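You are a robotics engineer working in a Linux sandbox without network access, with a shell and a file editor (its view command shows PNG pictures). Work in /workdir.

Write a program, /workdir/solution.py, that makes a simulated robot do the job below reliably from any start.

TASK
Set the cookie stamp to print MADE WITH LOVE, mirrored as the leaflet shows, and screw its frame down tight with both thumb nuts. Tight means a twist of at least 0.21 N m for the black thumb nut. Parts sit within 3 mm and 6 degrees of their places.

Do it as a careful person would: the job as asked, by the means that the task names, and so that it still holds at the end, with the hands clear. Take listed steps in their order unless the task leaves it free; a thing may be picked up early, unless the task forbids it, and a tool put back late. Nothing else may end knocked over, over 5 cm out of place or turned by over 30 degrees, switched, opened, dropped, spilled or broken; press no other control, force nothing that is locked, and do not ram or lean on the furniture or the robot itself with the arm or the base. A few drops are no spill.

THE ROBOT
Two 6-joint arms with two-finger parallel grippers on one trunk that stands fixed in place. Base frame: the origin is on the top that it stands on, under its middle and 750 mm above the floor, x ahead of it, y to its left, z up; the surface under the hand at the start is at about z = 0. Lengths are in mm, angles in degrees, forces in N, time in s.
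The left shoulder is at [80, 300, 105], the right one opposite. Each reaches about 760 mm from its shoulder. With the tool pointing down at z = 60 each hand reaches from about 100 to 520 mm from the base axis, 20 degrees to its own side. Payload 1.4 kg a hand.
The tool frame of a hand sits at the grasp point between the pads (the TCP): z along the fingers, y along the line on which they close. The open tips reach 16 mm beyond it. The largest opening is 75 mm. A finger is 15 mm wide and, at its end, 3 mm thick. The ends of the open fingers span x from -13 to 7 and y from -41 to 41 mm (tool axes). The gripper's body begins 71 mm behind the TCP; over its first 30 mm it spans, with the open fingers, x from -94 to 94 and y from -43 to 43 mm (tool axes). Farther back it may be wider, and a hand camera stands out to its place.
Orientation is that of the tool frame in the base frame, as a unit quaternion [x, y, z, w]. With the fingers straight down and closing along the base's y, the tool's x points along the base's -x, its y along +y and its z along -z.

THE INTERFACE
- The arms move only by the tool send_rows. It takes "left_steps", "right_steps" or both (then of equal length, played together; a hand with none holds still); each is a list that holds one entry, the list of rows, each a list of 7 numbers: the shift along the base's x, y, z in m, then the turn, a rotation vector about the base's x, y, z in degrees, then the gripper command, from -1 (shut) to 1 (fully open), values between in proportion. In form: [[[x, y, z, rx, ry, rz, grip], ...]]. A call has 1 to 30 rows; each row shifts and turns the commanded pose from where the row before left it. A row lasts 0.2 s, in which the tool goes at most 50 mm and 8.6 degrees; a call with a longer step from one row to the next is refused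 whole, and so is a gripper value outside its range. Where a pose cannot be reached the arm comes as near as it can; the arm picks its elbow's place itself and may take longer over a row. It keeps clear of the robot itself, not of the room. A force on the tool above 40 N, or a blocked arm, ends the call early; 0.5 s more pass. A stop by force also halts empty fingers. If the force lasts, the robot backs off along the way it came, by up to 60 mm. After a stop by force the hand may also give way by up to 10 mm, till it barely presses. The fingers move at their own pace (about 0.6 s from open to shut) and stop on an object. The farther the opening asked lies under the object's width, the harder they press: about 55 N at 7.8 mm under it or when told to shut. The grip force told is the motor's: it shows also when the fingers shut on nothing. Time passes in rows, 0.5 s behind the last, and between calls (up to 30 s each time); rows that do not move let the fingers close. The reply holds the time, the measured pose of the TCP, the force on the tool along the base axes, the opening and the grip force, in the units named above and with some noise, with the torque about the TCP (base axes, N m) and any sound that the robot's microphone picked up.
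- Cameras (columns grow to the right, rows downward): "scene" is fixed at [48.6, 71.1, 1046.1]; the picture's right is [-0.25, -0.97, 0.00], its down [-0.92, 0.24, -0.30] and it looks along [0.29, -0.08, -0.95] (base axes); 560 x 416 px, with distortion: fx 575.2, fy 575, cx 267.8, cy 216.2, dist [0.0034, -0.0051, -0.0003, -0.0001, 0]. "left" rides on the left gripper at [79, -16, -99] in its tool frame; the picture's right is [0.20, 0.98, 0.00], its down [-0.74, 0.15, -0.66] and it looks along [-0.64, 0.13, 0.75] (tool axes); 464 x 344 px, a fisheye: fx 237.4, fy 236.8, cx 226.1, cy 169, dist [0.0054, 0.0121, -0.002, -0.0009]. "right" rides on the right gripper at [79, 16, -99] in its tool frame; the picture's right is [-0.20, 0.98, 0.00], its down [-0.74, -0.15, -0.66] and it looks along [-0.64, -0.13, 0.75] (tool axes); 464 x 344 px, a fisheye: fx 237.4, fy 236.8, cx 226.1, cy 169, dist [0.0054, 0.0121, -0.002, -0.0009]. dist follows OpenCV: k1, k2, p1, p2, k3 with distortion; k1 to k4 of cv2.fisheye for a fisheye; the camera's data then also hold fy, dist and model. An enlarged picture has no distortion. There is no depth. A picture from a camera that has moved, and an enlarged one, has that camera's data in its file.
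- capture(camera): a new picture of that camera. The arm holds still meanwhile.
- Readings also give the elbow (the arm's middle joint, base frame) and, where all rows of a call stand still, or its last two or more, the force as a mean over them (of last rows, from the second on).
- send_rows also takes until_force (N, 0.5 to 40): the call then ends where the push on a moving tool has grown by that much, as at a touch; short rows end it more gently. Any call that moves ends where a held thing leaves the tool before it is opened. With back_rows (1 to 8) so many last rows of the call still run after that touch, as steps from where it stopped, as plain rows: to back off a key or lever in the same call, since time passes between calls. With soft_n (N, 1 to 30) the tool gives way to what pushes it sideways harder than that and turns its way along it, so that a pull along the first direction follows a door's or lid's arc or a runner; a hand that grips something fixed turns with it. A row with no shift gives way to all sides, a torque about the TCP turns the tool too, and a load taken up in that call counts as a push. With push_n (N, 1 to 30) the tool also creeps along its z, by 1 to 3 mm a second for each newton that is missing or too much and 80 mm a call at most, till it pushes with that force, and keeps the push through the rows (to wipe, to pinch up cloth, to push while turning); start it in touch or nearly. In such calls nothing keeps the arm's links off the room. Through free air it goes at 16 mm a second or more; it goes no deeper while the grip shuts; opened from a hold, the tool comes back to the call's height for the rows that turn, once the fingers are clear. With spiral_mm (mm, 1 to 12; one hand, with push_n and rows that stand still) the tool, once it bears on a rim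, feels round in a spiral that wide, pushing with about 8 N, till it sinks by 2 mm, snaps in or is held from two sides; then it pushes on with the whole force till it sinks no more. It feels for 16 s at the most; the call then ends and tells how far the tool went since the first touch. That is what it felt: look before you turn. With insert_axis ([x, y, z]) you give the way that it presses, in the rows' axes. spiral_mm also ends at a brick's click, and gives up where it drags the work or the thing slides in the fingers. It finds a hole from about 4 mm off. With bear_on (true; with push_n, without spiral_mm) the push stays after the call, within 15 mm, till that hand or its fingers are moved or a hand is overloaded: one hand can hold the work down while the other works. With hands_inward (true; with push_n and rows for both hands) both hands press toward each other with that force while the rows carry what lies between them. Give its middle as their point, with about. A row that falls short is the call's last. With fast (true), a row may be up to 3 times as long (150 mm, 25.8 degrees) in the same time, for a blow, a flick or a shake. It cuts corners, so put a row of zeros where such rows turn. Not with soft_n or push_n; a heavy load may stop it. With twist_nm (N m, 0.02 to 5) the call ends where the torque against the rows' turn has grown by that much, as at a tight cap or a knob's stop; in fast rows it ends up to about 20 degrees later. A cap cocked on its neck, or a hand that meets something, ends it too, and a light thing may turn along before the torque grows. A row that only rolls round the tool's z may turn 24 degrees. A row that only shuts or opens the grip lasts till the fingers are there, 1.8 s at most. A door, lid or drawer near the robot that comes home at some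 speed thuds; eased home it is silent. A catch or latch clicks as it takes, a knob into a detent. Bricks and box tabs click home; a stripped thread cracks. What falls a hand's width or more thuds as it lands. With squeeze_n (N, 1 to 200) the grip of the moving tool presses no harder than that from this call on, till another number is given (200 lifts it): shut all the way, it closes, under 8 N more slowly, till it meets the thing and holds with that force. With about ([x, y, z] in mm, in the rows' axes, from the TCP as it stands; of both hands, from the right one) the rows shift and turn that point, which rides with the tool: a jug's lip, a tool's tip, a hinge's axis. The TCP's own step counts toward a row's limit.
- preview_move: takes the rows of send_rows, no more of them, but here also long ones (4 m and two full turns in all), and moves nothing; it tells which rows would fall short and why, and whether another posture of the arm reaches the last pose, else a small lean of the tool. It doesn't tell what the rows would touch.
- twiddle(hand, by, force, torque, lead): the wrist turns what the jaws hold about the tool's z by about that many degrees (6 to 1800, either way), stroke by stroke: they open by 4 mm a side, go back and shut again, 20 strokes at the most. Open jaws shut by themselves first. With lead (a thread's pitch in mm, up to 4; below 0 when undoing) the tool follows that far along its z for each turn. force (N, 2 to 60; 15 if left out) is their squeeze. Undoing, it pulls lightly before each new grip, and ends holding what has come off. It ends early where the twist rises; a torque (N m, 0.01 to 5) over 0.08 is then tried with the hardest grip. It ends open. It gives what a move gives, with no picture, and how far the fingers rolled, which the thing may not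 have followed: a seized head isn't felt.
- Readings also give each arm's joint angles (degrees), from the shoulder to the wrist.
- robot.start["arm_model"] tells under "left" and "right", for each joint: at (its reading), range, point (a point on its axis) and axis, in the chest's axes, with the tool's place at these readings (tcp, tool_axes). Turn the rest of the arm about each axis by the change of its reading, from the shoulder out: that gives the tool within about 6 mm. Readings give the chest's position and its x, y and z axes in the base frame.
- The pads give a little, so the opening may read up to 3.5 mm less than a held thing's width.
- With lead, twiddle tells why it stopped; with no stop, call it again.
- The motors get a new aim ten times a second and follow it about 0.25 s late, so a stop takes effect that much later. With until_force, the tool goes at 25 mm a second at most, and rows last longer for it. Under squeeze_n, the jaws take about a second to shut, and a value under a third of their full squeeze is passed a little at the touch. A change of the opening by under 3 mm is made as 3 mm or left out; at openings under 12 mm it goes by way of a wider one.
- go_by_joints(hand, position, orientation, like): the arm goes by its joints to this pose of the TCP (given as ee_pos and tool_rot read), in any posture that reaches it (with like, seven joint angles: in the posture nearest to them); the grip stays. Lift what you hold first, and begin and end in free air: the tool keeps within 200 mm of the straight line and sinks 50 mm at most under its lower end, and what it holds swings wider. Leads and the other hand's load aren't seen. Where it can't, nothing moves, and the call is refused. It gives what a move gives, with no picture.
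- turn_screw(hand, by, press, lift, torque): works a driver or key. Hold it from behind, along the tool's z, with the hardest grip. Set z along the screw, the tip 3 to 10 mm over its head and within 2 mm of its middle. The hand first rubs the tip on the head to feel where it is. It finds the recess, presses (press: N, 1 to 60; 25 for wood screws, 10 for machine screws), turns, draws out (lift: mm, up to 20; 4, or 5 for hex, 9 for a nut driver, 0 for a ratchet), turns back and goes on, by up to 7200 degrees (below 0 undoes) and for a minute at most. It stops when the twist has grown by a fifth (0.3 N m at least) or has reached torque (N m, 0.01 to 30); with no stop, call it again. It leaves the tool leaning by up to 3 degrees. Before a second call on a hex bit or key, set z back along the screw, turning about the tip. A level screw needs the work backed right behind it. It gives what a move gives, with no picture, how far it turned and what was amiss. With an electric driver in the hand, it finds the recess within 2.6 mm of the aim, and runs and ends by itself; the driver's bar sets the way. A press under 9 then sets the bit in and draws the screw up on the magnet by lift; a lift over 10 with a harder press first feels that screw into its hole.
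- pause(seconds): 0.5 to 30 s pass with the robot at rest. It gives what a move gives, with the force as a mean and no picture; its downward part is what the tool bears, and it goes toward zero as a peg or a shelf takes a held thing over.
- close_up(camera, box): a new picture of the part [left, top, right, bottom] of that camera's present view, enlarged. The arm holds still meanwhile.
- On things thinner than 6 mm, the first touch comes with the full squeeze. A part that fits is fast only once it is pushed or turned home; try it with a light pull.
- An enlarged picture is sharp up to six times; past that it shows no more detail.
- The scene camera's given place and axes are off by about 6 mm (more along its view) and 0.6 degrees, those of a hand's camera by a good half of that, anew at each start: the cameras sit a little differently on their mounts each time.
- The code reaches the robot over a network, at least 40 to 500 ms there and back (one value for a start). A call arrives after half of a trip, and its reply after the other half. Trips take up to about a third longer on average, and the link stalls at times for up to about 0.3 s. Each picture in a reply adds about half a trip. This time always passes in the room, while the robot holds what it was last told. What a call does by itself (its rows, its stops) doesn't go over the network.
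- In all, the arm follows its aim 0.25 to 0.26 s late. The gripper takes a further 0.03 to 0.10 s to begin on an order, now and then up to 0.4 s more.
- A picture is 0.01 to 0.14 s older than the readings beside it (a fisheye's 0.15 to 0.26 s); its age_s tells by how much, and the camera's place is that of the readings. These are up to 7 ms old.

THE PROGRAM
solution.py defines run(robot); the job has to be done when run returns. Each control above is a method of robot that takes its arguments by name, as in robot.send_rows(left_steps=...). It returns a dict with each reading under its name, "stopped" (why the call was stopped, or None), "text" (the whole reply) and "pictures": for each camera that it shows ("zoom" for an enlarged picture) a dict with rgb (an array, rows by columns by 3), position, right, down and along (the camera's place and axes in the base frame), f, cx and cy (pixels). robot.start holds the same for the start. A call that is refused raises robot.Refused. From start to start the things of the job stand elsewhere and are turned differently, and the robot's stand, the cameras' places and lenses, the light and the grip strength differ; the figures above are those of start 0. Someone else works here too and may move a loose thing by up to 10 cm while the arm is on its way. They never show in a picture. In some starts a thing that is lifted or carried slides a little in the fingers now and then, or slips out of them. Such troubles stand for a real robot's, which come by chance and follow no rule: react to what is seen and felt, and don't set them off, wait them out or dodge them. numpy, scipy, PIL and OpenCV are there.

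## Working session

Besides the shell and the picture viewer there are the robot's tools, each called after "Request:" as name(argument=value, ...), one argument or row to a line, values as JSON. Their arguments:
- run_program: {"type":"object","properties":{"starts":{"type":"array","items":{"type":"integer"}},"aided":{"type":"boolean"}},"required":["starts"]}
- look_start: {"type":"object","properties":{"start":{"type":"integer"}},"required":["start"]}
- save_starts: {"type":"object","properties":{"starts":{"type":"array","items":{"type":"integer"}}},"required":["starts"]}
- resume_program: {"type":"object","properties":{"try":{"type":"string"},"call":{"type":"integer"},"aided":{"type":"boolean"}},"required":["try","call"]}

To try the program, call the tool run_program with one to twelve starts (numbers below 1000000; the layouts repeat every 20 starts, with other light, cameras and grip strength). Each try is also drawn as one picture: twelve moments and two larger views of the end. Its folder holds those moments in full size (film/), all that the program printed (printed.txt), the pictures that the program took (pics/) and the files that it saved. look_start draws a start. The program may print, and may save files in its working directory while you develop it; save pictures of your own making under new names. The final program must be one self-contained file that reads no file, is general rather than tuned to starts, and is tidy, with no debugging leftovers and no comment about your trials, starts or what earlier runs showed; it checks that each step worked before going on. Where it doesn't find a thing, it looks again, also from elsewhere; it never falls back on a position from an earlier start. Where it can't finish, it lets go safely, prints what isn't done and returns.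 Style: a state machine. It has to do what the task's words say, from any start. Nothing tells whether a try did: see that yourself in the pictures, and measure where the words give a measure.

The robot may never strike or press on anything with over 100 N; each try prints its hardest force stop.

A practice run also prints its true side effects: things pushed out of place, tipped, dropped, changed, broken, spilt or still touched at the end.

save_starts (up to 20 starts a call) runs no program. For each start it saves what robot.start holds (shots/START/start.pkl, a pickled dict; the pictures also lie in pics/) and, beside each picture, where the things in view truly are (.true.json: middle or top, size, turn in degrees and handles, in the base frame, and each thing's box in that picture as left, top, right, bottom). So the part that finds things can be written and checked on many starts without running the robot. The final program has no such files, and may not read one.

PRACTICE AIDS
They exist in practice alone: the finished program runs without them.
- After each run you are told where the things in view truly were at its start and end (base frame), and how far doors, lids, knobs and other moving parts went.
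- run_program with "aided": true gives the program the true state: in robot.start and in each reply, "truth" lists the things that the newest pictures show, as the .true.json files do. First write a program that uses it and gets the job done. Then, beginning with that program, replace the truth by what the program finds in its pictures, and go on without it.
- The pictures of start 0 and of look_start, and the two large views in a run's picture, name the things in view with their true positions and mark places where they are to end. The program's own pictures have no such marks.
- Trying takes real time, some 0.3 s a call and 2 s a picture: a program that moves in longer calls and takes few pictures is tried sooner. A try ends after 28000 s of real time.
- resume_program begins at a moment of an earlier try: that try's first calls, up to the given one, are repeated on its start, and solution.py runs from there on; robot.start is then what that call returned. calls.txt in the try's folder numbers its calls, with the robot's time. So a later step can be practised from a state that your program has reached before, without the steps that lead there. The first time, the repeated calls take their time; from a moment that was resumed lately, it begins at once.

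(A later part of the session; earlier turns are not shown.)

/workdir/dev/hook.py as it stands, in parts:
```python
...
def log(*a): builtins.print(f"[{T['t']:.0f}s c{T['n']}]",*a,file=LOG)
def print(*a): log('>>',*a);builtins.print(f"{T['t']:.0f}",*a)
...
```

```bash
cd /workdir && grep -E "PICK|things|>>" runs/018_start14/log.txt | cut -c1-460 | awk '/hidden/ || /things/ || /Setb/' | head -24; head -60 runs/018_start14/log.txt | grep -E "fingers|block" | cut -c1-110 | head -30
```

```text
[120s c46] >> Setback: the left arm could not be calibrated.
[248s c92] >> Setback: the left arm could not be calibrated.
[522s c202] things block[255, -104, 22] tray[332, 195, 7] leaflet[581, 166, 114]29 tile M[252, 302, 14] tile E[233, 345, 10] tile M[228, 261, 11] tile A[276, 244, 14] tile K[324, 297, 12] tile Y[376, 249, 10] tile wit[452, 315, 4]100 tile D[380, 198, 14] tile T[390, 153, 13] tile O[336, 113, 15] tile E[272, 107, 16] tile V[305, 44, 11] tile L[351, 45, 12] tile F[385, 99, 14] tile H[229, 207, 13] board[330, -367, 4] frame[365, -359, 20] thumb nu[262, -316, 
[1079s c432] PICK tile with its letter hidden [440.9 312.3   5.1] inf None None cpu 42
[1186s c471] things block[254, -105, 22] tray[332, 195, 7] leaflet[581, 166, 114]29 tile M[293, -80, 31] tile E[229, -65, 32] tile M[285, -113, 31] tile A[271, -75, 31] tile D[250, -70, 32] tile T[243, -102, 32] tile H[222, -98, 32] board[330, -367, 4] frame[365, -359, 20] thumb nu[262, -316, 17] thumb nu[238, -383, 17] tile L[352, 45, 8] tile F[385, 97, 15] tile O[335, 113, 13] tile V[305, 45, 8] tile E[271, 108, 15] tile Y[378, 248, 11] tile wit[453, 316
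[1186s c471] PICK tile with its letter hidden [441.6 313.4   1.8] inf None None cpu 47
[1278s c508] things block[254, -105, 22] tray[332, 195, 7] leaflet[581, 166, 114]29 tile M[293, -80, 31] tile E[229, -65, 32] tile M[285, -113, 31] tile A[271, -75, 31] tile D[250, -70, 32] tile T[243, -102, 32] tile H[222, -98, 32] board[330, -367, 4] frame[365, -359, 20] thumb nu[262, -316, 17] thumb nu[238, -383, 17] tile L[352, 42, 9] tile V[304, 46, 8] tile O[334, 114, 13] tile F[385, 101, 10] tile Y[377, 249, 11] tile K[324, 297, 12] tile wit[453, 31
[1278s c508] PICK tile with its letter hidden [441.9 311.4   2.3] inf None None cpu 52
[1398s c553] things block[254, -105, 22] tray[332, 195, 7] leaflet[581, 166, 114]29 tile M[293, -80, 31] tile E[229, -65, 32] tile M[285, -113, 31] tile A[271, -75, 31] tile D[250, -70, 32] tile T[243, -102, 32] tile H[222, -98, 32] board[330, -367, 4] frame[365, -359, 20] thumb nu[262, -316, 17] thumb nu[238, -383, 17] tile L[352, 42, 9] tile V[305, 45, 8] tile F[385, 99, 13] tile O[335, 114, 13] tile E[270, 108, 14] tile Y[378, 248, 12] tile wit[454, 315
[1398s c553] PICK tile with its letter hidden [442.1 312.2   6. ] inf None None cpu 57
[1491s c590] things block[254, -105, 22] tray[332, 195, 7] leaflet[581, 166, 114]29 tile M[293, -80, 31] tile E[229, -65, 32] tile M[285, -113, 31] tile A[271, -75, 31] tile D[250, -70, 32] tile T[243, -102, 32] tile H[222, -98, 32] board[330, -367, 4] frame[365, -359, 20] thumb nu[262, -316, 17] thumb nu[238, -383, 17] tile L[353, 43, 10] tile V[305, 45, 9] tile O[334, 114, 12] tile F[385, 101, 11] tile Y[377, 249, 11] tile wit[454, 314, 4]97 tile K[326, 
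[1491s c590] PICK tile with its letter hidden [442.4 311.3   5. ] inf None None cpu 62
[1582s c627] things block[254, -105, 22] tray[332, 195, 7] leaflet[581, 166, 114]29 tile M[293, -80, 31] tile E[229, -65, 32] tile M[285, -113, 31] tile A[271, -75, 31] tile D[250, -70, 32] tile T[243, -102, 32] tile H[222, -98, 32] board[330, -367, 4] frame[365, -359, 20] thumb nu[262, -316, 17] thumb nu[238, -383, 17] tile L[352, 42, 9] tile V[304, 46, 7] tile O[334, 113, 12] tile F[385, 101, 11] tile Y[377, 249, 11] tile K[324, 297, 13] tile wit[453, 31
[1582s c627] PICK tile with its letter hidden [441.6 311.7   5.2] inf None None cpu 67
[1674s c664] things block[254, -105, 22] tray[332, 195, 7] leaflet[581, 166, 114]29 tile M[293, -80, 31] tile E[229, -65, 32] tile M[285, -113, 31] tile A[271, -75, 31] tile D[250, -70, 32] tile T[243, -102, 32] tile H[222, -98, 32] board[330, -367, 4] frame[365, -359, 20] thumb nu[262, -316, 17] thumb nu[238, -383, 17] tile L[353, 45, 9] tile F[385, 99, 13] tile O[334, 113, 13] tile V[305, 45, 8] tile E[271, 109, 14] tile Y[378, 248, 12] tile wit[454, 314
[1674s c664] PICK tile with its letter hidden [442.1 311.9   5.5] inf None None cpu 72
[1764s c700] things block[254, -105, 22] tray[332, 195, 7] leaflet[581, 166, 114]29 tile M[293, -80, 31] tile E[229, -65, 32] tile M[285, -113, 31] tile A[271, -75, 31] tile D[250, -70, 32] tile T[243, -102, 32] tile H[222, -98, 32] board[330, -367, 4] frame[365, -359, 20] thumb nu[262, -316, 17] thumb nu[238, -383, 17] tile L[354, 42, 10] tile V[307, 44, 12] tile O[335, 114, 12] tile F[386, 100, 12] tile E[271, 107, 14] tile Y[378, 248, 11] tile wit[453, 
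[1764s c700] PICK tile with its letter hidden [442.  312.1   5.1] inf None None cpu 77
[1892s c747] things block[254, -105, 22] tray[332, 195, 7] leaflet[581, 166, 114]29 tile M[293, -80, 31] tile E[229, -65, 32] tile M[285, -113, 31] tile A[271, -75, 31] tile D[250, -70, 32] tile T[243, -102, 32] tile H[222, -98, 32] board[330, -367, 4] frame[365, -359, 20] thumb nu[262, -316, 17] thumb nu[238, -383, 17] tile L[353, 42, 10] tile V[305, 45, 7] tile O[335, 114, 13] tile F[385, 101, 10] tile Y[377, 249, 11] tile K[324, 297, 12] tile wit[452, 3
[1892s c747] PICK tile with its letter hidden [440.9 312.8   3.3] inf None None cpu 83
[1892s c747] things block[254, -105, 22] tray[332, 195, 7] leaflet[581, 166, 114]29 tile M[293, -80, 31] tile E[229, -65, 32] tile M[285, -113, 31] tile A[271, -75, 31] tile D[250, -70, 32] tile T[243, -102, 32] tile H[222, -98, 32] board[330, -367, 4] frame[365, -359, 20] thumb nu[262, -316, 17] thumb nu[238, -383, 17]
[6s c3]     fit#2 block 0.11/587 [341.8 -64.4   2.9] yaw -89.7 lean 1.1
[6s c3]     fit#3 block 0.99/601 [ 245.9 -112.3   24.8] yaw -18.6 lean 2.1
[11s c6]     fit#4 block 0.98/727 [ 251.  -109.9   22.4] yaw -18.4 lean 2.3
[16s c8]     fit#5 fingers 0.99/402 [ 2.5 -4.3  3.4] yaw 0.0 lean 0.0
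[16s c9]     fit#6 block 1.00/620 [ 257.9 -107.9   27.1] yaw -17.9 lean 3.4
[21s c11]     fit#7 block 1.00/674 [ 256.2 -107.2   27.3] yaw -18.4 lean 2.9
[25s c13]     fit#8 block 0.99/890 [ 253.1 -109.6   25.2] yaw -18.6 lean 2.8
[29s c15]     fit#9 block 1.00/789 [ 253.1 -109.4   24.2] yaw -18.2 lean 2.9
[33s c17]     fit#10 block 1.00/658 [ 252.1 -113.3   28.7] yaw -19.2 lean 1.6
[39s c19]     fit#11 block 1.00/798 [ 254.9 -116.    23.7] yaw -18.5 lean 2.0
[43s c21]     fit#12 block 1.00/771 [ 258.3 -116.3   22. ] yaw -18.3 lean 2.7
[47s c23]     fit#13 block 0.95/719 [ 256.8 -118.4   24.1] yaw -18.9 lean 1.4
[68s c29]     fit#14 block 0.33/898 [ 257.7 -104.1   48.8] yaw -14.9 lean 5.9
[68s c29]     fit#15 block 1.00/889 [ 247.8 -140.9   52.2] yaw -14.8 lean 6.0
[73s c31]     fit#16 fingers 0.93/406 [1.8 0.4 0.3] yaw -0.0 lean 0.0
[73s c32]     fit#17 block 0.19/816 [260.9 -87.6  48. ] yaw -15.2 lean 2.0
[73s c32]     fit#18 block 0.38/918 [ 245.  -163.5   31.9] yaw -15.4 lean 2.0
[81s c34]     fit#19 block 0.46/670 [ 252.1 -101.6   35.3] yaw -14.8 lean 5.5
[81s c34]     fit#20 block 1.00/679 [ 243.3 -134.3   38.3] yaw -14.8 lean 5.6
[87s c36]     fit#21 block 0.25/795 [ 242.  -127.3   18.5] yaw -15.0 lean 8.8
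[87s c36]     fit#22 block 0.33/772 [ 242.  -245.6   29.2] yaw -12.3 lean 5.4
[94s c38]     fit#23 block 0.45/698 [ 255.  -103.    33.9] yaw -15.1 lean 5.7
[94s c38]     fit#24 block 1.00/692 [ 246.  -135.6   37.1] yaw -15.1 lean 5.9
[100s c40]     fit#25 block 0.39/741 [ 256.1 -102.4   45.3] yaw -15.2 lean 5.8
[100s c40]     fit#26 block 0.39/744 [ 256.1 -102.4   45.3] yaw -15.2 lean 5.8
[108s c42]     fit#27 block 0.23/722 [ 256.  -108.5   35.1] yaw -15.1 lean 5.8
[108s c42]     fit#28 block 1.00/725 [ 249.3 -133.    37.1] yaw -15.1 lean 5.8
[115s c44]     fit#29 block 0.24/883 [ 261.4 -112.    32.7] yaw -14.6 lean 3.3
[115s c44]     fit#30 block 0.45/860 [ 255.9 -141.3   22.8] yaw -15.3 lean 4.3
[120s c46]     fit#31 block 0.36/728 [ 262.6 -107.    45.4] yaw -15.2 lean 5.8
```

```bash
cd /workdir && for s in 4 11 16 38; do echo "== $s"; grep -E "STROKE|tighten|resisted True|SCREW|>> .*(nut|frame)" runs/018_start$s/log.txt | sed -E 's/ +/ /g; s/ block.*//' | awk '{ if ($3=="STROKE") {printf "%s/%s/tz%s ", $4,$6,$NF} else {print ""; print substr($0,1,90)} }' | grep -v '^$' | tr '\n' '|' | cut -c1-2600; echo; done
```

```text
== 4
[1250s c617] >> The frame is on the|[1337s c663] >> The thumb nut is on the|[1337s c663] SCREW right 0 -235 -415|172/5.6/tz0.09] 180/5.2/tz0.08] 178/5.0/tz0.03] 180/4.4/tz0.06] 178/3.9/tz0.04] 180/3.1/tz0.06] 178/2.6/tz0.04] 181/2.3/tz0.03] 178/1.5/tz0.06] |[1536s c741] >> Setback: the thumb nut is not where it was.|[1675s c794] >> The thumb nut is on the|[1675s c794] SCREW right 0 -215 -395|182/6.1/tz0.04] 179/5.4/tz0.07] 180/5.0/tz0.01] 180/4.5/tz0.06] 179/4.3/tz0.04] 179/3.7/tz0.02] 180/3.6/tz0.07] 179/3.1/tz0.04] 180/1.7/tz0.02] 178/2.2/tz0.04] 177/2.0/tz0.05] 181/1.1/tz0.22] |[2013s c935] stroke resisted True|8/0.7/tz-0.37] |[2040s c953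] tighten 14 True|12/-0.1/tz0.49] |[2044s c956] >> The thumb nut is tight.|[2086s c976] SCREW right 0 -265 -445|152/1.1/tz0.08] 178/0.4/tz0.06] 180/-0.1/tz-0.03] |[2161s c1005] stroke resisted True|40/-0.5/tz-0.08] |[2175s c1018] tighten 14 True|17/-0.9/tz0.53] |[2179s c1021] >> The thumb nut is tight.|

== 11
[1168s c596] >> The frame is on the|[1224s c625] >> The thumb nut is on the|[1224s c625] SCREW left 0 -315 -495|135/7.7/tz0.05] 179/5.3/tz0.03] 179/5.1/tz0.05] 179/4.4/tz0.04] 179/4.0/tz0.09] 180/3.8/tz0.05] 178/1.7/tz0.07] 180/1.8/tz0.09] 178/1.1/tz0.09] 181/1.1/tz0.05] 179/0.6/tz0.04] 180/0.3/tz0.08] |[1520s c738] >> Setback: the thumb nut does not get tight.|[1547s c749] SCREW left 0 -305 -485|[1574s c758] stroke resisted True|56/4.6/tz0.0] |[1598s c775] tighten 14 True|11/0.1/tz0.5] |[1603s c778] >> The thumb nut is tight.|[1644s c802] >> The thumb nut is on the|[1644s c802] SCREW right 0 -255 -435|136/6.3/tz0.07] 179/5.4/tz0.02] 180/4.5/tz0.04] 180/3.9/tz0.07] 179/4.4/tz0.07] 179/3.9/tz0.08] 179/3.2/tz0.07] 180/2.9/tz0.08] 179/1.8/tz0.05] 180/2.1/tz0.06] 179/0.5/tz0.07] 179/0.2/tz0.08] |[1938s c917] stroke resisted True|51/-0.2/tz-0.02] |[1949s c929] tighten 14 True|13/0.2/tz0.49] |[1953s c932] >> The thumb nut is tight.|

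== 16
[1198s c549] >> The frame has slipped out of the fingers.|[1283s c586] >> The frame is on the|[1337s c613] >> The thumb nut is on the|[1337s c613] SCREW right 0 -235 -415|148/7.1/tz0.09] 180/5.5/tz0.08] 181/5.0/tz0.04] 180/4.5/tz0.07] 180/4.0/tz0.06] 180/3.6/tz0.06] 180/3.0/tz0.08] 179/2.4/tz0.05] 180/2.0/tz0.04] 180/1.5/tz0.06] 180/0.9/tz0.04] 180/0.5/tz0.06] |[1761s c774] stroke resisted True|31/-0.1/tz-0.2] |[1792s c793] tighten 14 True|19/0.5/tz0.5] |[1796s c796] >> The thumb nut is tight.|[1855s c821] >> The thumb nut is on the|[1855s c821] SCREW left 0 -315 -495|138/7.6/tz0.08] 179/5.6/tz0.07] 180/5.4/tz0.1] 179/4.5/tz0.08] 179/4.0/tz0.08] 178/4.0/tz0.04] 180/3.5/tz0.05] 179/2.9/tz0.03] 180/2.5/tz0.03] 179/2.0/tz0.09] 179/1.4/tz0.09] 180/0.7/tz0.08] |[2199s c942] >> Setback: the thumb nut is not where it was.|[2221s c952] SCREW left 0 -285 -465|[2247s c960] stroke resisted True|46/-0.7/tz-0.09] |[2260s c969] >> Setback: the thumb nut is not where it was.|[2281s c979] SCREW left 0 -285 -465|[2309s c988] stroke resisted True|8/-0.8/tz-0.07] |[2320s c997] tighten 14 True|0/-0.4/tz0.64] |[2325s c1000] >> The thumb nut is tight.|

== 38
[1353s c603] >> The frame is on the|[1363s c607] >> Setback: the thumb nut needs another grasp.|[1476s c655] >> The thumb nut is on the|[1476s c655] SCREW right 0 -235 -415|157/5.9/tz0.04] 178/5.9/tz0.05] 178/4.9/tz0.08] 180/5.2/tz0.05] 178/4.8/tz0.07] 180/4.2/tz0.06] 178/3.8/tz0.1] 180/3.3/tz0.1] 178/2.7/tz0.07] 180/2.5/tz0.04] 179/1.7/tz0.08] 179/1.2/tz0.08] |[1747s c747] stroke resisted True|28/0.7/tz-0.14] |[1763s c760] tighten 14 True|17/0.8/tz0.51] |[1768s c763] >> The thumb nut is tight.|[1812s c785] >> The thumb nut is on the|[1812s c785] SCREW right -10 -235 -415|128/6.5/tz0.06] 179/5.9/tz0.08] 179/5.4/tz0.07] 180/4.8/tz0.06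] |[1976s c844] >> Setback: the fingers do not get around the thumb nut.|[1985s c850] SCREW right -10 -235 -415|179/3.2/tz0.07] 180/4.0/tz0.05] 180/3.5/tz0.08] 180/3.0/tz0.07] 179/2.7/tz0.04] 178/2.6/tz0.06] 179/1.8/tz0.04] |[2251s c941] >> Setback: the fingers do not get around the thumb nut.|[2260s c947] SCREW right -10 -235 -415|180/1.5/tz0.03] |[2330s c970] stroke resisted True|61/0.8/tz-0.05] |[2365s c984] >> Setback: the fingers do not get around the thumb nut.|[2374s c990] SCREW right -10 -235 -415|[2392s c997] stroke resisted True|3/1.0/tz0.0] |[2432s c1016] tighten 14 True|8/0.8/tz0.49] |[2438s c1019] >> The thumb nut is tight.|
```

```bash
cd /workdir && awk -F'[][ s]' '$2>=2180 && $2<=2326' runs/018_start16/log.txt | grep -vE "block [01]\.|refit" | cut -c1-170 | head -70; cat dev/trace.py | head -30
```

```text
[2183s c933]   stroke resisted False
[2186s c935]     grip (40,) 40.0 tool [416.4  77.3  51.3] F [-1.3  1.1 -0.9]
[2186s c935]   STROKE 180 h 0.7 [2.9, -1.9, 1.3] [-0.16, -0.07, 0.08] block -86.0 [422.4 -16.6]
[2192s c938]     fit#340 thumb nut 0.66/186 [416.2  76.2  45.5] yaw -74.4 lean 1.2
[2192s c938]     fit#341 thumb nut 0.49/181 [416.   76.5  45.2] yaw -73.5 lean 1.0
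[2199s c940]     settle left [ 2.1 -0.6 -0.1  0.3  0.   0.3] F [ 2.8 -0.5  0.7]
[2199s c942]     fit#343 thumb nut 0.64/184 [414.2  73.4  48. ] yaw -74.8 lean 3.5
[2199s c942]     fit#344 thumb nut 0.42/183 [414.6  75.1  44.9] yaw -72.7 lean 0.8
[2199s c942] >> Setback: the thumb nut is not where it was.
[2204s c944] overviews # 345
[2210s c948] overviews # 347
[2221s c952]     fit#348 thumb nut 0.87/334 [415.9  75.5  46.2] yaw -11.2 lean 1.7
[2221s c952] things block[423, -17, 22] tray[410, 280, 5] leaflet[651, -7, 111]31 tile E[454, 18, 31] tile V[389, -8, 31] tile K[410, 379, 15] tile A[458, -25, 31] tile Y
[2221s c952] STATE 952
[2221s c952] SCREW left 0 -285 -465
[2233s c954]     settle left [ 0.5 -0.  -0.1 -0.2 -0.1  0.3] F [ 1.3 -0.8 -0.3]
[2233s c956]     fit#350 thumb nut 0.72/180 [415.6  75.4  44.1] yaw -14.7 lean 0.7
[2233s c956]     fit#351 thumb nut 0.72/180 [415.6  75.4  44.1] yaw -14.7 lean 0.7
[2237s c957]     settle left [ 0.2 -1.4 -2.6  0.3  0.2 -0.1] F [1.5 0.3 1.6]
[2241s c958]     settle left [ 0.9 -0.4 -0.2  0.1  0.1  0.3] F [ 1.  -0.4  0.2]
[2244s c959]     grip (0, 8) 24.1 tool [415.2  74.5  51.7] F [ 1.3 -0.3  0.9]
[2247s c960]   call send_rows stopped in row 9 (left hand): the torque grew by the amount asked; the commanded pose is now the measured one ['stopped in row 9 (left hand)
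[2247s c960]   stroke resisted True
[2250s c962]     grip (40,) 40.0 tool [415.1  75.9  51.8] F [ 1.4 -1.   0. ]
[2250s c962]   STROKE 46 h -0.7 [1.2, -0.3, 1.3] [-0.06, 0.02, -0.09] block -86.1 [421.1 -18. ]
[2253s c965]     fit#353 thumb nut 0.67/192 [415.4  76.2  45.4] yaw -60.6 lean 0.9
[2253s c965]     fit#354 thumb nut 0.67/192 [415.4  76.2  45.4] yaw -60.6 lean 0.9
[2260s c967]     settle left [ 1.9 -0.1  0.9 -0.2 -0.  -1.5] F [ 1.4 -2.   1. ]
[2260s c969]     fit#356 thumb nut 0.63/183 [415.9  75.9  44.7] yaw -60.1 lean 0.7
[2260s c969]     fit#357 thumb nut 0.44/183 [415.3  75.9  44.9] yaw -59.0 lean 0.8
[2260s c969] >> Setback: the thumb nut is not where it was.
[2264s c971] overviews # 358
[2270s c975] overviews # 360
[2281s c979]     fit#361 thumb nut 0.88/350 [415.8  75.5  45.8] yaw 1.1 lean 1.1
[2281s c979] things block[424, -16, 22] tray[410, 280, 5] leaflet[651, -7, 111]31 tile E[455, 19, 31] tile V[389, -8, 31] tile K[410, 379, 15] tile A[458, -25, 31] tile Y
[2281s c979] STATE 979
[2281s c979] SCREW left 0 -285 -465
[2293s c981]     settle left [ 1.8  0.8  1.3 -0.2 -0.   0.1] F [ 0.9  0.5 -0.2]
[2293s c983]     fit#363 thumb nut 0.69/180 [415.8  76.   43.9] yaw -0.2 lean 0.8
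[2293s c983]     fit#364 thumb nut 0.69/180 [415.8  76.   43.9] yaw -0.2 lean 0.8
[2298s c984]     settle left [ 2.6  0.   1.2 -0.2  0.1 -0.2] F [ 3.3 -1.3  0.4]
[2302s c985]     settle left [ 0.8 -0.4 -2.1  0.1  0.1  0.1] F [ 4.2 -1.1  1.6]
[2305s c986]     settle left [ 0.9  0.2  0.8 -0.   0.1  0.1] F [ 1.7 -0.7  0.4]
[2308s c987]     grip (0, 8) 24.1 tool [415.6  75.2  50.5] F [ 2.1 -0.8  1.9]
[2309s c988]   call send_rows stopped in row 4 (left hand): the torque grew by the amount asked; the commanded pose is now the measured one ['stopped in row 4 (left hand)
[2309s c988]   stroke resisted True
[2312s c990]     grip (40,) 40.0 tool [414.9  75.4  48.1] F [ 2.8 -1.1  1.4]
[2312s c990]   STROKE 8 h -0.8 [5.3, -2.5, 3.0] [-0.01, 0.01, -0.07] block -86.0 [421.8 -17.4]
[2314s c993]     fit#366 thumb nut 0.74/191 [416.3  76.6  44. ] yaw -7.5 lean 0.3
[2314s c993]     fit#367 thumb nut 0.67/193 [416.3  76.4  44.3] yaw -7.1 lean 0.6
[2316s c994]     grip (0, 200) 23.7 tool [416.2  76.   48.2] F [ 0.6 -0.1  0.1]
[2320s c997]   tighten 14 True
[2323s c999]     grip (40,) 40.3 tool [418.8  74.6  48.3] F [ 4.1 -1.8  3.6]
[2323s c999]   STROKE 0 h -0.4 [-1.3, 0.2, 12.7] [-0.03, 0.19, 0.64] block -86.0 [422.4 -17.1]
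[2325s c1000] >> The thumb nut is tight.
[2325s c1000] STATE 1000
import sys; sys.path.insert(0,'/workdir/dev')
from lib import *
def load_trace(run):
    out=[];f=open(f'/workdir/runs/{run}/trace.pkl','rb')
    while True:
        try: out.append(pickle.load(f))
        except EOFError: return out
def readpose(r,side): return pose(Rotation.from_quat(r[side+'_tool_rot']).as_matrix(),r[side+'_ee_pos'])
def track(tr,side):
    st=tr[0][2];ch=Chain(st,side);C=ch.start_tool.copy();out=[]
    for i,(n,k,r) in enumerate(tr[1:],1):
        if side+'_steps' not in k: continue
        path=[]
        for row in k[side+'_steps'][0]:
            C=pose((turn(*row[3:6])@C)[:3,:3],C[:3,3]+1000*np.array(row[:3]));path.append(C)
        extra=[l for l in r['text'].split('\n') if l.strip() and ':' not in l[:24] and 'joints allow' not in l]
        out.append(dict(i=i,C=C,path=path,R=readpose(r,side),r=r,k=k,extra=extra))
    return ch,out
if __name__=='__main__':
    tr=load_trace(sys.argv[1]);side=sys.argv[2];ch,o=track(tr,side)
    np.set_printoptions(precision=1)
    for d in o[int(sys.argv[3]):int(sys.argv[4])]:
        a,q=ch.inverse(d['C']),ch.inverse(d['R'])
        print(d['i'],len(d['path']),'q',q.round(0).astype(int),'lag',None if a is None else a-q,'xyz',d['C'][:3,3]-d['R'][:3,3],'m%.0f'%ch.margin(q),[e[:90] for e in d['extra']] or '')
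```

```bash
cd /workdir && awk -F'[][ s]' '$2>=1515 && $2<=1590' runs/018_start4/log.txt | cut -c1-150 | head -50
```

```text
[1522s c732]   stroke resisted False
[1524s c734]     grip (40,) 40.0 tool [ 367.9 -201.3   53.1] F [-1.3 -0.7 -1.4]
[1524s c734]   STROKE 178 h 1.5 [3.0, -0.2, 1.7] [-0.01, 0.1, 0.06] block -91.4 [ 369.4 -108.8]
[1530s c736]     fit#259 block 1.00/194 [ 369.6 -108.7   29. ] yaw -91.3 lean 0.5
[1530s c737]     fit#260 thumb nut 0.68/194 [ 366.1 -199.3   45.3] yaw -173.1 lean 1.2
[1530s c737]     fit#261 thumb nut 0.46/186 [ 366.6 -199.6   45.9] yaw -175.3 lean 1.8
[1530s c737]       refit moved [ 0.1  0.  -0.7  0.  -0.1 -1.4]
[1536s c739]     settle right [ 0.6 -0.4 -0.4 -0.1 -0.2  0.2] F [0.3 0.9 0.2]
[1536s c740]     fit#262 block 0.98/233 [ 370.2 -109.6   28.4] yaw -91.9 lean 0.3
[1536s c741]     fit#263 thumb nut 0.70/182 [ 366.9 -200.6   45.9] yaw -173.3 lean 0.8
[1536s c741]     fit#264 thumb nut 0.49/183 [ 366.4 -200.3   45.2] yaw -170.8 lean 1.9
[1536s c741]       refit moved [-0.1 -0.  -1.1 -0.1  0.1  3.6]
[1536s c741] >> Setback: the thumb nut is not where it was.
[1539s c743] overviews # 265
[1539s c743]     fit#266 block 1.00/119 [ 372.3 -109.2   27.9] yaw -92.2 lean 0.6
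[1553s c747] overviews # 267
[1553s c747]     fit#268 block 1.00/234 [ 369.3 -106.1   27.6] yaw -92.8 lean 1.4
[1566s c752] overviews # 269
[1572s c756]     fit#270 thumb nut 0.28/430 [395.8  47.6  20. ] yaw -160.5 lean 102.1
[1585s c760]     fit#271 thumb nut 0.24/377 [ 349.4 -238.5   27.6] yaw 97.3 lean 52.9
```

```bash
cd /workdir && python dev/show.py a.png 018_start4:260,261,263,264 018_start16:340,341,356,357 018_start4:270,271
```

```text
(no output)
```

View /workdir/view/a.png

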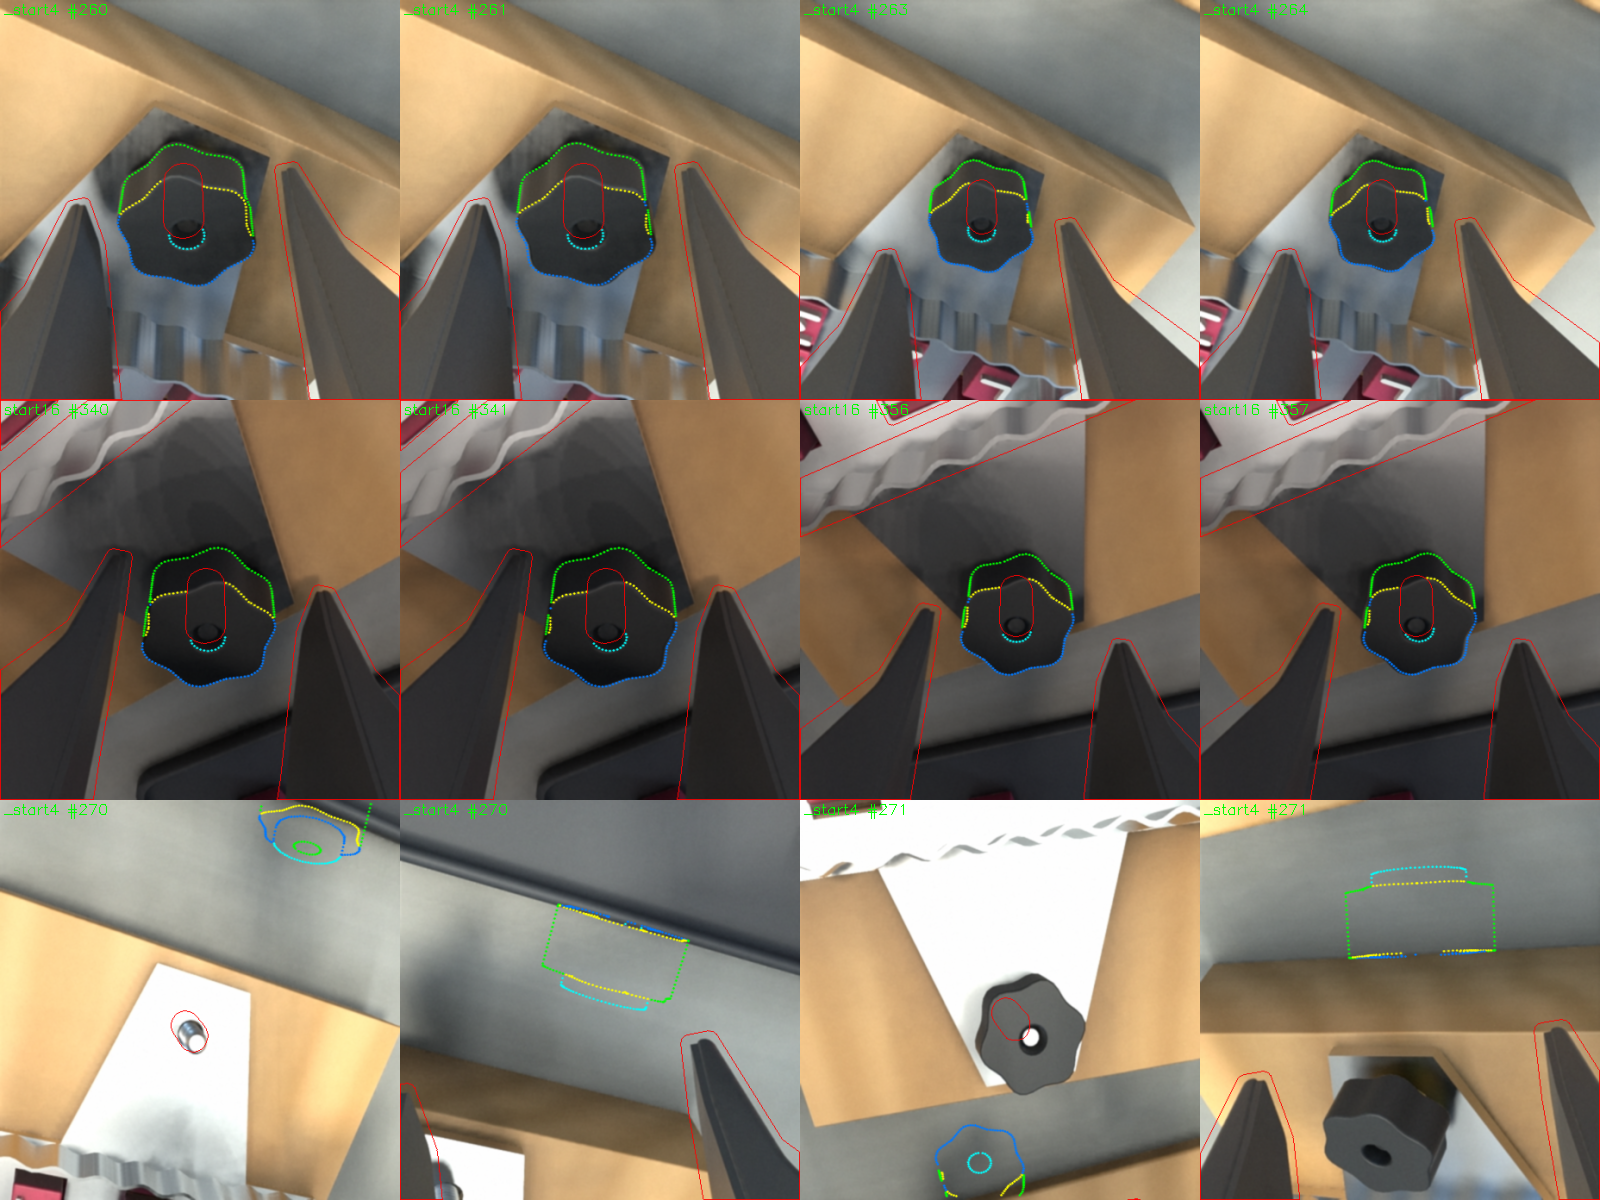

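```bash
cd /workdir && awk -F'[][ s]' '$2>=1935 && $2<=1990' runs/018_start38/log.txt | grep -vE "refit" | cut -c1-130 | head -24; echo; awk -F'[][ s]' '$2>=820 && $2<=850' runs/018_start15/log.txt | grep -E "settle|PICK|>>" | cut -c1-130; echo; awk -F'[][ s]' '$2>=890 && $2<=920' runs/018_start19/log.txt | grep -E "settle|PICK|>>|grip|held" | cut -c1-130; echo;  awk -F'[][ s]' '$2>=885 && $2<=925' runs/018_start28/log.txt | grep -E "settle|PICK|>>|grip|held|touch|call" | cut -c1-170
```

```text
[1939s c830]   stroke resisted False
[1942s c832]     grip (40,) 40.2 tool [437.9 -31.2  58.9] F [-3.3 -1.2 -1.3]
[1942s c832]   STROKE 180 h 4.8 [-1.6, -0.9, -5.5] [0.1, 0.0, 0.06] block -167.7 [351.3 -53.3]
[1949s c834]     fit#291 block 0.99/309 [350.7 -51.1  27.7] yaw -167.8 lean 0.6
[1949s c835]     fit#292 thumb nut 0.84/211 [439.9 -30.9  49.4] yaw -175.6 lean 0.5
[1955s c837]     settle right [ 3.1 -0.8 -1.1  0.3  0.1  0.3] F [-2.1 -1.4 -0.7]
[1955s c838]     fit#293 block 1.00/343 [352.3 -54.   28.2] yaw -167.7 lean 0.3
[1955s c839]     fit#294 thumb nut 0.89/202 [441.4 -33.8  49.4] yaw -176.1 lean 0.5
[1960s c840]     settle right [ 1.5 -0.4  4.3 -0.7  0.2 -0.1] F [1.7 0.9 0.1]
[1964s c841]     settle right [ 1.3 -0.1  2.8 -0.1  0.2 -0.1] F [ 0.6  0.4 -0.4]
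[1968s c842]     settle right [ 0.5 -1.2 -2.9  0.2  0.1 -0.1] F [0.4 0.7 0. ]
[1972s c843]     settle right [ 1.5  0.9  2.3 -0.4  0.1  0. ] F [4.3 3.9 1.2]
[1976s c844]     settle right [ 2.   1.9  1.9 -0.1  0.1  0. ] F [-2.9 -2.2 -2. ]
[1976s c844] >> Setback: the fingers do not get around the thumb nut.
[1979s c846] overviews # 295
[1979s c846]     fit#296 block 0.98/185 [350.5 -51.5  27.9] yaw -167.4 lean 0.1
[1985s c850] overviews # 297
[1985s c850] things block[351, -52, 22] tray[400, 228, 5] leaflet[642, -17, 107]32 tile E[389, -78, 31] tile A[348, -87, 31] tile 
[1985s c850] STATE 850
[1985s c850] SCREW right -10 -235 -415

[822s c412] >> The tile M is on the block.
[822s c412] PICK tile E [365.7 115.2   7.6] 22 right (13.7, [0.33, -0.02, -0.94]) cpu 24
[831s c414]     settle right [-0.1 -0.3  1.4 -0.1 -0.6 -0.1] F [1.5 3.7 0.6]
[834s c417]     settle right [-0.2  2.5  4.  -0.3 -0.1 -0.2] F [-1.2 -2.7 -1.4]
[838s c418]     settle right [ 2.3  0.8 -1.5  0.3  0.2  0.3] F [ 0.  -1.  -0.3]
[842s c419]     settle right [ 3.6 -0.2 -3.8  0.4  0.3  0.2] F [0.5 0.6 0.7]
[846s c420]     settle right [ 3.2  0.5 -3.5  0.4  0.3  0.2] F [-0.2 -0.1  0.4]
[849s c421]     settle right [ 2.6  0.5 -1.9 -0.   0.1  0.1] F [0.  0.7 1.9]
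[849s c421] >> Setback: the fingers do not get around the tile E.

[890s c384]     grip (23,) 23.3 tool [ 295.9 -105.2   47.1] F [-0.9  1.4 -0.4]
[892s c387] >> The tile E is on the block.
[892s c387] PICK tile V [429.1  23.3  -4.9] 28 left (13.7, [0.09, 0.14, -0.99]) cpu 22
[902s c389]     settle left [ 0.9 -0.9 -1.4  0.2 -0.1 -0.3] F [0.1 0.  0.4]
[906s c392]     settle left [-0.3 -0.5 -2.1  0.1  0.2 -0.4] F [-0.2 -0.3  0.5]
[910s c393]     settle left [ 1.6  0.7  0.5 -0.1  0.1 -0.1] F [0.3 0.  0.1]
[912s c394]     grip (0, 25) 13.3 tool [426.2  19.5  24.8] F [-1.2  1.8 -1.1]
[915s c396]     held vs grasp [-1.4  0.2 -0.4 -0.1  0.3  0. ]
[915s c396] >> Setback: the left arm does not reach the pose.
[917s c397]     grip (0, 25) 13.3 tool [425.4  20.1  54.7] F [-2.2  2.6 -2.3]

[888s c411] PICK tile with its letter hidden [164.6 -29.6  14.6] 68 left (17.8, [-0.01, -0.63, -0.78]) cpu 32
[898s c413]     settle left [-0.1  0.6  0.8 -0.1  0.2 -0.1] F [ 0.3 -1.1 -0.2]
[902s c416]     settle left [ 3.1 -1.8 -0.8  0.4  0.4  0.1] F [-1.4  2.3  0.2]
[906s c417]     settle left [-2.1  0.6  1.6  0.2 -0.1  0.3] F [-0.4 -1.2  0.6]
[910s c418]     settle left [-0.5 -1.1 -0.6  0.3 -0.1  0.3] F [ 0.8  0.  -0.2]
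[912s c419]     grip (0, 25) 17.6 tool [164.1 -11.1  23. ] F [ 0.4 -0.4  0.1]
[915s c421]     held vs grasp [ 0.5  0.   0.4 -0.   0.6 -0. ]
[920s c422]   call send_rows None ["left hand out of reach, approached as far as the arm can: row 22 (row 22: the arm would meet the robot's body; short by 10.0 mm and 5.
[920s c422] >> Setback: row 1 steps farther than a row can; nothing moved.
[921s c423]     grip (0, 25) 17.6 tool [ 84.3   2.1 122.5] F [ 0.7 -0.8  0.9]
[922s c424]   call send_rows None ["left hand out of reach, approached as far as the arm can: row 1 (row 1: the arm would meet the robot's body; short by 15.0 mm and 6.0 
```

```bash
cd /workdir && awk -F'[][ s]' '$2>=1185 && $2<=1325' runs/018_start26/log.txt | grep -vE "tile|overviews" | cut -c1-150 | head -64; echo; awk -F'[][ s]' '$2>=1150 && $2<=1200' runs/018_start16/log.txt | grep -E "settle|PICK|>>|grip|held|touch|call" | cut -c1-170
```

```text
[1185s c550]     fit#176 block 0.90/251 [423.6 -53.6  28.4] yaw -99.0 lean 0.2
[1185s c551]       refit moved [ 0.3  0.4  0.  -0.  -0.  -0.4]
[1185s c551] STATE 551
[1197s c555]     fit#178 block 1.00/236 [424.9 -52.2  27.6] yaw -98.2 lean 0.3
[1197s c557]       refit moved [ 0.3 -0.   0.   0.   0.   0.4]
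[1197s c558]       refit moved [ 0.3 -0.2 -0.  -0.   0.   0.2]
[1197s c559]       refit moved [-1.6  0.6 -0.  -0.  -0.   0.3]
[1197s c560]       refit moved [ 0.1 -0.2 -0.  -0.   0.   0.4]
[1197s c561]       refit moved [-0.4  0.3 -0.   0.   0.  -0.1]
[1197s c562]       refit moved [ 0.6 -0.3 -0.  -0.   0.   0.9]
[1197s c563]       refit moved [-1.2 -0.4 -3.9 -0.1  0.5 -0.3]
[1197s c564]       refit moved [-0.1  0.3 -0.   0.  -0.   0.5]
[1197s c565]       refit moved [ 0.7 -0.3  0.  -0.   0.   0. ]
[1197s c566]       refit moved [ 0.3 -0.6 -0.  -0.1  0.  -0.3]
[1197s c567]       refit moved [-0.2 -0.   0.   0.  -0.  -0.2]
[1197s c568]       refit moved [-0.  -0.7 -0.   0.   0.  -0.2]
[1197s c568] STATE 568
[1197s c568] PICK frame [ 500.6 -342.1   11.4] 17 right (3, [0.16, -0.02, -0.99]) cpu 25
[1207s c570]     settle right [-0.9  0.6 -0.5  0.3 -0.1 -0. ] F [3.1 0.1 0.4]
[1207s c571]     fit#192 frame 0.96/424 [ 500.9 -341.    13. ] yaw -2.4 lean 0.7
[1211s c573]     settle right [-0.5 -0.4 -0.8  0.1  0.1  0.1] F [ 3.2 -1.6  1.6]
[1212s c574]     grip (0, 55) 2.3 tool [ 502.7 -287.    36.9] F [-0.8  0.1  0.9]
[1215s c576]     fit#193 frame 0.84/396 [ 498.7 -341.9   43.4] yaw -2.4 lean 1.3
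[1215s c576]       refit moved [ 0.2 -0.   0.3  0.   0.2  0.2]
[1215s c576]     held vs grasp [ 0.2 -0.   0.4 -0.   0.1 -0.2]
[1225s c578]     settle right [ 1.7  3.   3.8 -0.7  0.4  0.3] F [-0.2  0.2 -1.7]
[1225s c579]     fit#194 frame 0.92/397 [421.6 -52.7  59.6] yaw 81.9 lean 1.1
[1225s c579]       refit moved [ 0.3 -0.  -0.2  0.  -0.   0.3]
[1225s c579]     held vs grasp [-0.  -0.   0.6 -0.1  0.  -0.5]
[1225s c580]     fit#195 block 1.00/119 [424.  -52.5  28.2] yaw -98.1 lean 1.1
[1228s c581]     settle right [ 2.4 -0.   1.3 -0.7  0.3  0.4] F [ 0.4  0.7 -0.4]
[1228s c582]     fit#196 block 0.98/227 [425.9 -53.6  28.6] yaw -98.4 lean 0.3
[1232s c583]     settle right [-0.1 -0.7  0.9  0.1  0.3  0.2] F [ 1.3  2.  -1. ]
[1232s c584]     fit#197 block 1.00/170 [424.5 -52.6  29.5] yaw -98.3 lean 0.3
[1236s c585]     settle right [ 1.4 -1.1 -0.4  0.   0.   0.2] F [ 2.9  1.7 -0.1]
[1236s c586]     fit#198 block 0.95/152 [424.8 -53.9  29.2] yaw -98.6 lean 0.6
[1236s c586]     lined up [-0.5 -0.7 -0.   0.3  0.2  0.1]
[1238s c587]     touch_down above aim 5.2
[1242s c589]     press above aim 4.0 4 False [-0.5, 2.6, 9.0] [-0.15, -0.48, 0.06]
[1243s c590]     grip (13,) 13.4 tool [370.9 -46.5  62.7] F [0.7 0.7 0.3]
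[1245s c592]     fit#199 block 0.95/241 [425.6 -53.2  28.9] yaw -98.6 lean 0.2
[1245s c593]     fit#200 frame 1.00/178 [426.6 -53.2  39.7] yaw 81.2 lean 6.1
[1245s c593]     fit#201 frame 1.00/178 [426.6 -53.2  39.7] yaw 81.2 lean 6.1
[1245s c593]       refit moved [ 0.3 -1.   8.8 -5.4  3.1 -0.1]
[1245s c593] >> Setback: the frame does not sit right.
[1249s c595]     fit#203 block 1.00/102 [427.5 -53.8  29.7] yaw -97.8 lean 1.3
[1261s c599]     fit#205 block 0.93/304 [424.7 -52.7  28.4] yaw -98.4 lean 1.7
[1272s c604] STATE 604
[1272s c604] PICK frame [425.7 -52.5  38.8] 21 right (3, [0.13, 0.27, -0.95]) cpu 27
[1282s c606]     settle right [-0.3 -2.4  0.6  0.5 -0.2  0.1] F [ 0.3  0.9 -0.3]
[1282s c607]     fit#207 block 1.00/73 [424.8 -53.5  28.3] yaw -98.3 lean 0.4
[1282s c608]     fit#208 frame 0.86/466 [425.6 -53.3  39. ] yaw 81.6 lean 5.9
[1282s c608]       refit moved [ 0.1  0.3  0.  -0.  -0.   0.1]
[1286s c609]     settle right [-0.2 -0.  -2.   0.4 -0.1  0.1] F [3.  1.5 1. ]
[1290s c610]     settle right [ 0.6 -0.1  0.6 -0.   0.2 -0. ] F [3.4 1.5 0.6]
[1292s c611]     grip (0, 55) 2.4 tool [476.8 -62.   67.6] F [-0.6  1.5 -0.5]
[1294s c613]     fit#209 frame 0.70/408 [420.6 -55.3  66.6] yaw 81.6 lean 5.4
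[1294s c613]       refit moved [-0.1 -0.  -0.6 -0.1 -0.2  0.2]
[1294s c613]     held vs grasp [-0.6 -0.   0.  -0.  -0.4 -0.2]
[1300s c615]     settle right [ 2.3 -0.7  4.7 -0.1  0.6  0.1] F [-0.9  0.3 -2. ]
[1300s c616]     fit#210 frame 0.78/411 [425.5 -54.7  60.2] yaw 81.8 lean 0.8
[1300s c616]       refit moved [-0.2 -0.1  0.   0.   0.1  0.2]
[1300s c616]     held vs grasp [-0.4 -0.1 -0.1 -0.1 -0.4 -0.3]
[1300s c617]     fit#211 block 1.00/45 [425.2 -53.6  28.4] yaw -98.3 lean 0.0

[1150s c520] >> The tile L is on the block.
[1155s c535] PICK frame [ 499.5 -322.5   10.4] 15 right (3, [0.06, 0.06, -1.0]) cpu 26
[1176s c539]     settle right [ 1.1 -0.4  3.8  0.2  0.5 -0.2] F [1.4 0.  0. ]
[1181s c542]     settle right [-1.  -1.4 -5.3  0.3 -0.3 -0. ] F [ 1.1 -0.9 -0.3]
[1185s c543]     settle right [-0.4 -1.3 -3.9  0.3 -0.3  0.1] F [ 0.3 -0.2  0.5]
[1189s c544]     settle right [-0.5 -1.7 -0.9  0.2 -0.   0.1] F [ 3.4  0.8 -0.1]
[1191s c545]     grip (0, 55) 2.2 tool [ 483.1 -274.3   38.4] F [-0.2 -0.1 -1.1]
[1193s c547]     held vs grasp [ 0.4 -0.   1.  -0.  -0.2 -0. ]
[1196s c548]   call send_rows stopped in row 7 (right hand): the held thing left the tool; the commanded pose is now the measured one ['stopped in row 7 (right hand): the
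[1196s c548] >> Setback: the right arm stopped in row 7 (right hand): the held thing left the tool.
[1198s c549]     grip (0, 55) 0.0 tool [ 475.2 -269.   121.6] F [ 0.3  0.4 -0.1]
[1198s c549] >> The frame has slipped out of the fingers.
[1200s c550]     grip (40,) 40.0 tool [ 475.1 -269.   121.5] F [-1.1  0.2 -0.1]
```

```bash
cd /workdir && grep -h -A0 "offsets" runs/018_start*/log.txt | cut -c1-150; python - <<'EOF'
import re,glob,collections
import numpy as np
for kind in ('tile','frame','thumb nut'):
    rows=[]
    for f in sorted(glob.glob('runs/018_start*/log.txt')):
        cur=None;L=open(f).read().split('\n')
        for i,l in enumerate(L):
            if 'PICK' in l: cur=l.split('PICK ')[1]
            if 'lined up' in l and cur.startswith(kind):
                td=[x for x in L[i+1:i+3] if 'touch_down' in x];pr=[x for x in L[i+1:i+5] if 'press' in x]
                if td: rows.append((float(td[0].split()[-1]),[float(x.split('aim ')[1].split()[0]) for x in pr],f.split('/')[1][9:]))
    print(kind,len(rows))
    if kind=='tile':
        print(' td',np.percentile([r[0] for r in rows],[0,10,50,90,100]).round(1),'press',np.percentile([r[1][0] for r in rows],[0,10,50,90,100]).round(1));rows=[r for r in rows if r[1][0]>2.5]
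    print('  ',' '.join(f'{r[2]}:{r[0]}{r[1]}' for r in rows))
EOF
```

```text
[97s c46] left offsets [-1.1  0.7 -0.3 -1.7  0.2 -2.3] [-0.7 -0.8 -2.2] [ 1.4 -4.8  0.4  0.5  0.   0.1]
[97s c46] right offsets [-0.4  0.3  0.3  0.  -1.7  1.4] [-0.7  0.4 -3.2] [ 2.5 -1.9  8.3  0.  -0.1 -0.1]
--
[90s c46] left offsets [-3.7  0.2 -0.3 -3.8  3.1 -2.8] [-0.6  0.  -3.5] [ 4.  -1.  -1.4  0.5  0.1  0.1]
[90s c46] right offsets [-1.4 -0.   0.7  1.7 -2.4 -1. ] [-0.7 -0.5 -2.6] [ 1.5  0.7 -3.6 -0.1 -0.2 -0.1]
--
[101s c46] left offsets [-1.3  0.8 -0.4 -1.7  3.2  2.6] [-0.9 -0.8 -3.2] [ 0.8 -1.4  1.5 -0.  -0.2 -0.1]
[101s c46] right offsets [ 0.  -0.1  0.  -1.1 -1.5  1.9] [-0.6  0.1 -0.8] [2.2 0.1 4.  0.1 0.2 0.1]
--
[376s c138] left offsets [ 2.1  1.2  1.5  3.1  0.8 -0.5] [-0.5 -0.4 -6. ] [-0.9  1.1  0.8 -0.2  0.   0.1]
[376s c138] right offsets [ 1.8  0.1  0.4 -1.5 -0.5  3.8] [-0.7  0.9 -3. ] [ 4.3  3.4 -1.5 -0.   0.2  0. ]
--
[90s c45] left offsets [-2.1  0.7 -0.1 -1.8  0.9 -2.6] [-1.  -0.5 -4.7] [ 0.4 -1.1 -6.7  0.2  0.2  0.2]
[90s c45] right offsets [-2.1  0.1  0.6  2.5 -0.  -1.4] [-0.7  0.4 -2.7] [ 1.7 -3.3 -0.9  0.3  0.2  0.2]
--
[108s c46] left offsets [-1.1  0.4 -0.5 -2.8  1.2  1.5] [-0.9 -0.4 -2.8] [-1.2 -0.4  2.3  0.   0.  -0. ]
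[108s c46] right offsets [-1.3  0.3 -0.  -0.5 -0.1 -1.8] [-1.   0.6 -2.3] [ 1.9 -0.6  1.6  0.2 -0.2 -0.2]
--
[108s c46] left offsets [-2.1  0.6  0.1 -3.9 -0.   1.3] [-1.1 -1.5 -4.2] [ 1.1 -3.3  2.4 -0.2 -0.1  0. ]
[108s c46] right offsets [-3.3 -0.1  1.1  1.6 -0.1 -0.2] [-1.   1.  -2.9] [-4.2 -0.5 -0.4  0.2  0.2  0.2]
--
[104s c47] left offsets [ 0.   0.6 -0.1 -0.2  0.3 -4.5] [-1.2 -0.3 -4.4] [-1.8  4.2  0.4  0.   0.1  0.2]
[104s c47] right offsets [ 0.3  0.1  0.4 -0.8 -1.3 -7.2] [-1.   0.6 -3.1] [-1.8 -0.8  2.2  0.3 -0.2 -0.1]
--
[92s c46] left offsets [ 3.8  0.2  1.   2.7 -2.9  1. ] [-1.1  0.2 -2.2] [ 1.2 -0.5 -1.8  0.2  0.2  0.1]
[92s c46] right offsets [ 2.1  0.2 -0.  -2.8  0.2  4.8] [-0.9  1.  -2.6] [ 0.4 -0.9  1.6  0.3  0.3  0.1]
--
[91s c46] left offsets [-1.9  0.5 -0.6 -3.1 -0.6  0.5] [-1.  -0.3 -3.9] [ 2.5 -1.8 -1.7 -0.3  0.   0. ]
[91s c46] right offsets [-2.9  0.2  0.5  2.3  0.2  0.1] [-1.3  1.1 -1.7] [-1.  -0.1  4.2  0.2  0.2  0.1]
--
[105s c46] left offsets [-0.7  0.6 -0.  -0.7 -0.1  2. ] [-0.8 -0.9 -3.1] [-4.2  0.7 -1.3  0.3 -0.2 -0.2]
[105s c46] right offsets [-1.2  0.2  0.7  0.9 -0.1  3.5] [-1.   0.6 -2.7] [ 0.4 -0.  -3.2 -0.1  0.2  0.1]
--
[97s c45] left offsets [-1.2  0.3  0.3 -0.4  0.4 -0.8] [-1.1 -0.5 -2.8] [ 1.4 -0.2  4.1  0.  -0.1 -0. ]
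[97s c45] right offsets [-0.4  0.2  0.6  1.9 -1.3  1.3] [-0.9  0.6 -1.9] [-1.2 -3.5  9.5  0.2 -0.1 -0.1]
tile 151
 td [-3.3 -0.3  4.3  7.4 10.7] press [-4.  -3.  -1.2  4.9  7.1]
   10:6.9[7.1, 6.5] 11:6.2[6.4, 5.6] 11:5.1[5.0, -3.0] 14:10.2[6.5, 5.7] 14:4.4[6.4, -2.2] 14:8.6[6.0, 6.1] 14:10.4[6.4, 5.9] 15:3.9[5.1, 5.0] 15:3.7[4.9, 4.8] 15:4.3[5.7, 5.5] 15:4.3[5.8, 5.5] 16:4.5[5.9, 5.9] 16:8.0[5.5, 5.8] 26:4.8[5.6, -3.0] 32:4.9[5.1, 5.3] 32:6.0[5.0, 5.3]
frame 12
   10:5.2[9.4, -1.8] 11:1.4[-1.0] 15:1.9[-0.6] 16:3.7[-0.4] 19:0.5[-0.4] 26:5.2[4.0] 26:7.2[-0.6] 28:2.4[-0.3] 32:6.0[10.0, 8.9] 32:6.1[2.4] 38:3.3[-0.8] 4:4.0[-1.1]
thumb nut 23
   10:3.7[-0.2] 10:3.5[0.1] 11:4.6[-1.5] 11:2.2[-1.3] 15:2.5[-1.0] 15:2.6[4.1, -1.5] 16:2.6[-1.3] 16:3.1[4.5, -1.1] 19:-1.7[0.5] 19:-0.2[-0.6] 26:3.2[0.4] 26:3.0[-1.5] 28:0.1[-0.8] 28:3.7[4.9, -0.6] 32:4.7[-0.4] 32:4.3[6.2, 6.1] 32:4.4[-0.8] 38:-2.5[-0.8] 38:4.5[-0.5] 4:4.0[5.5, 5.8] 4:3.7[5.6, 5.5] 4:2.8[-1.1] 4:2.9[-0.7]
```

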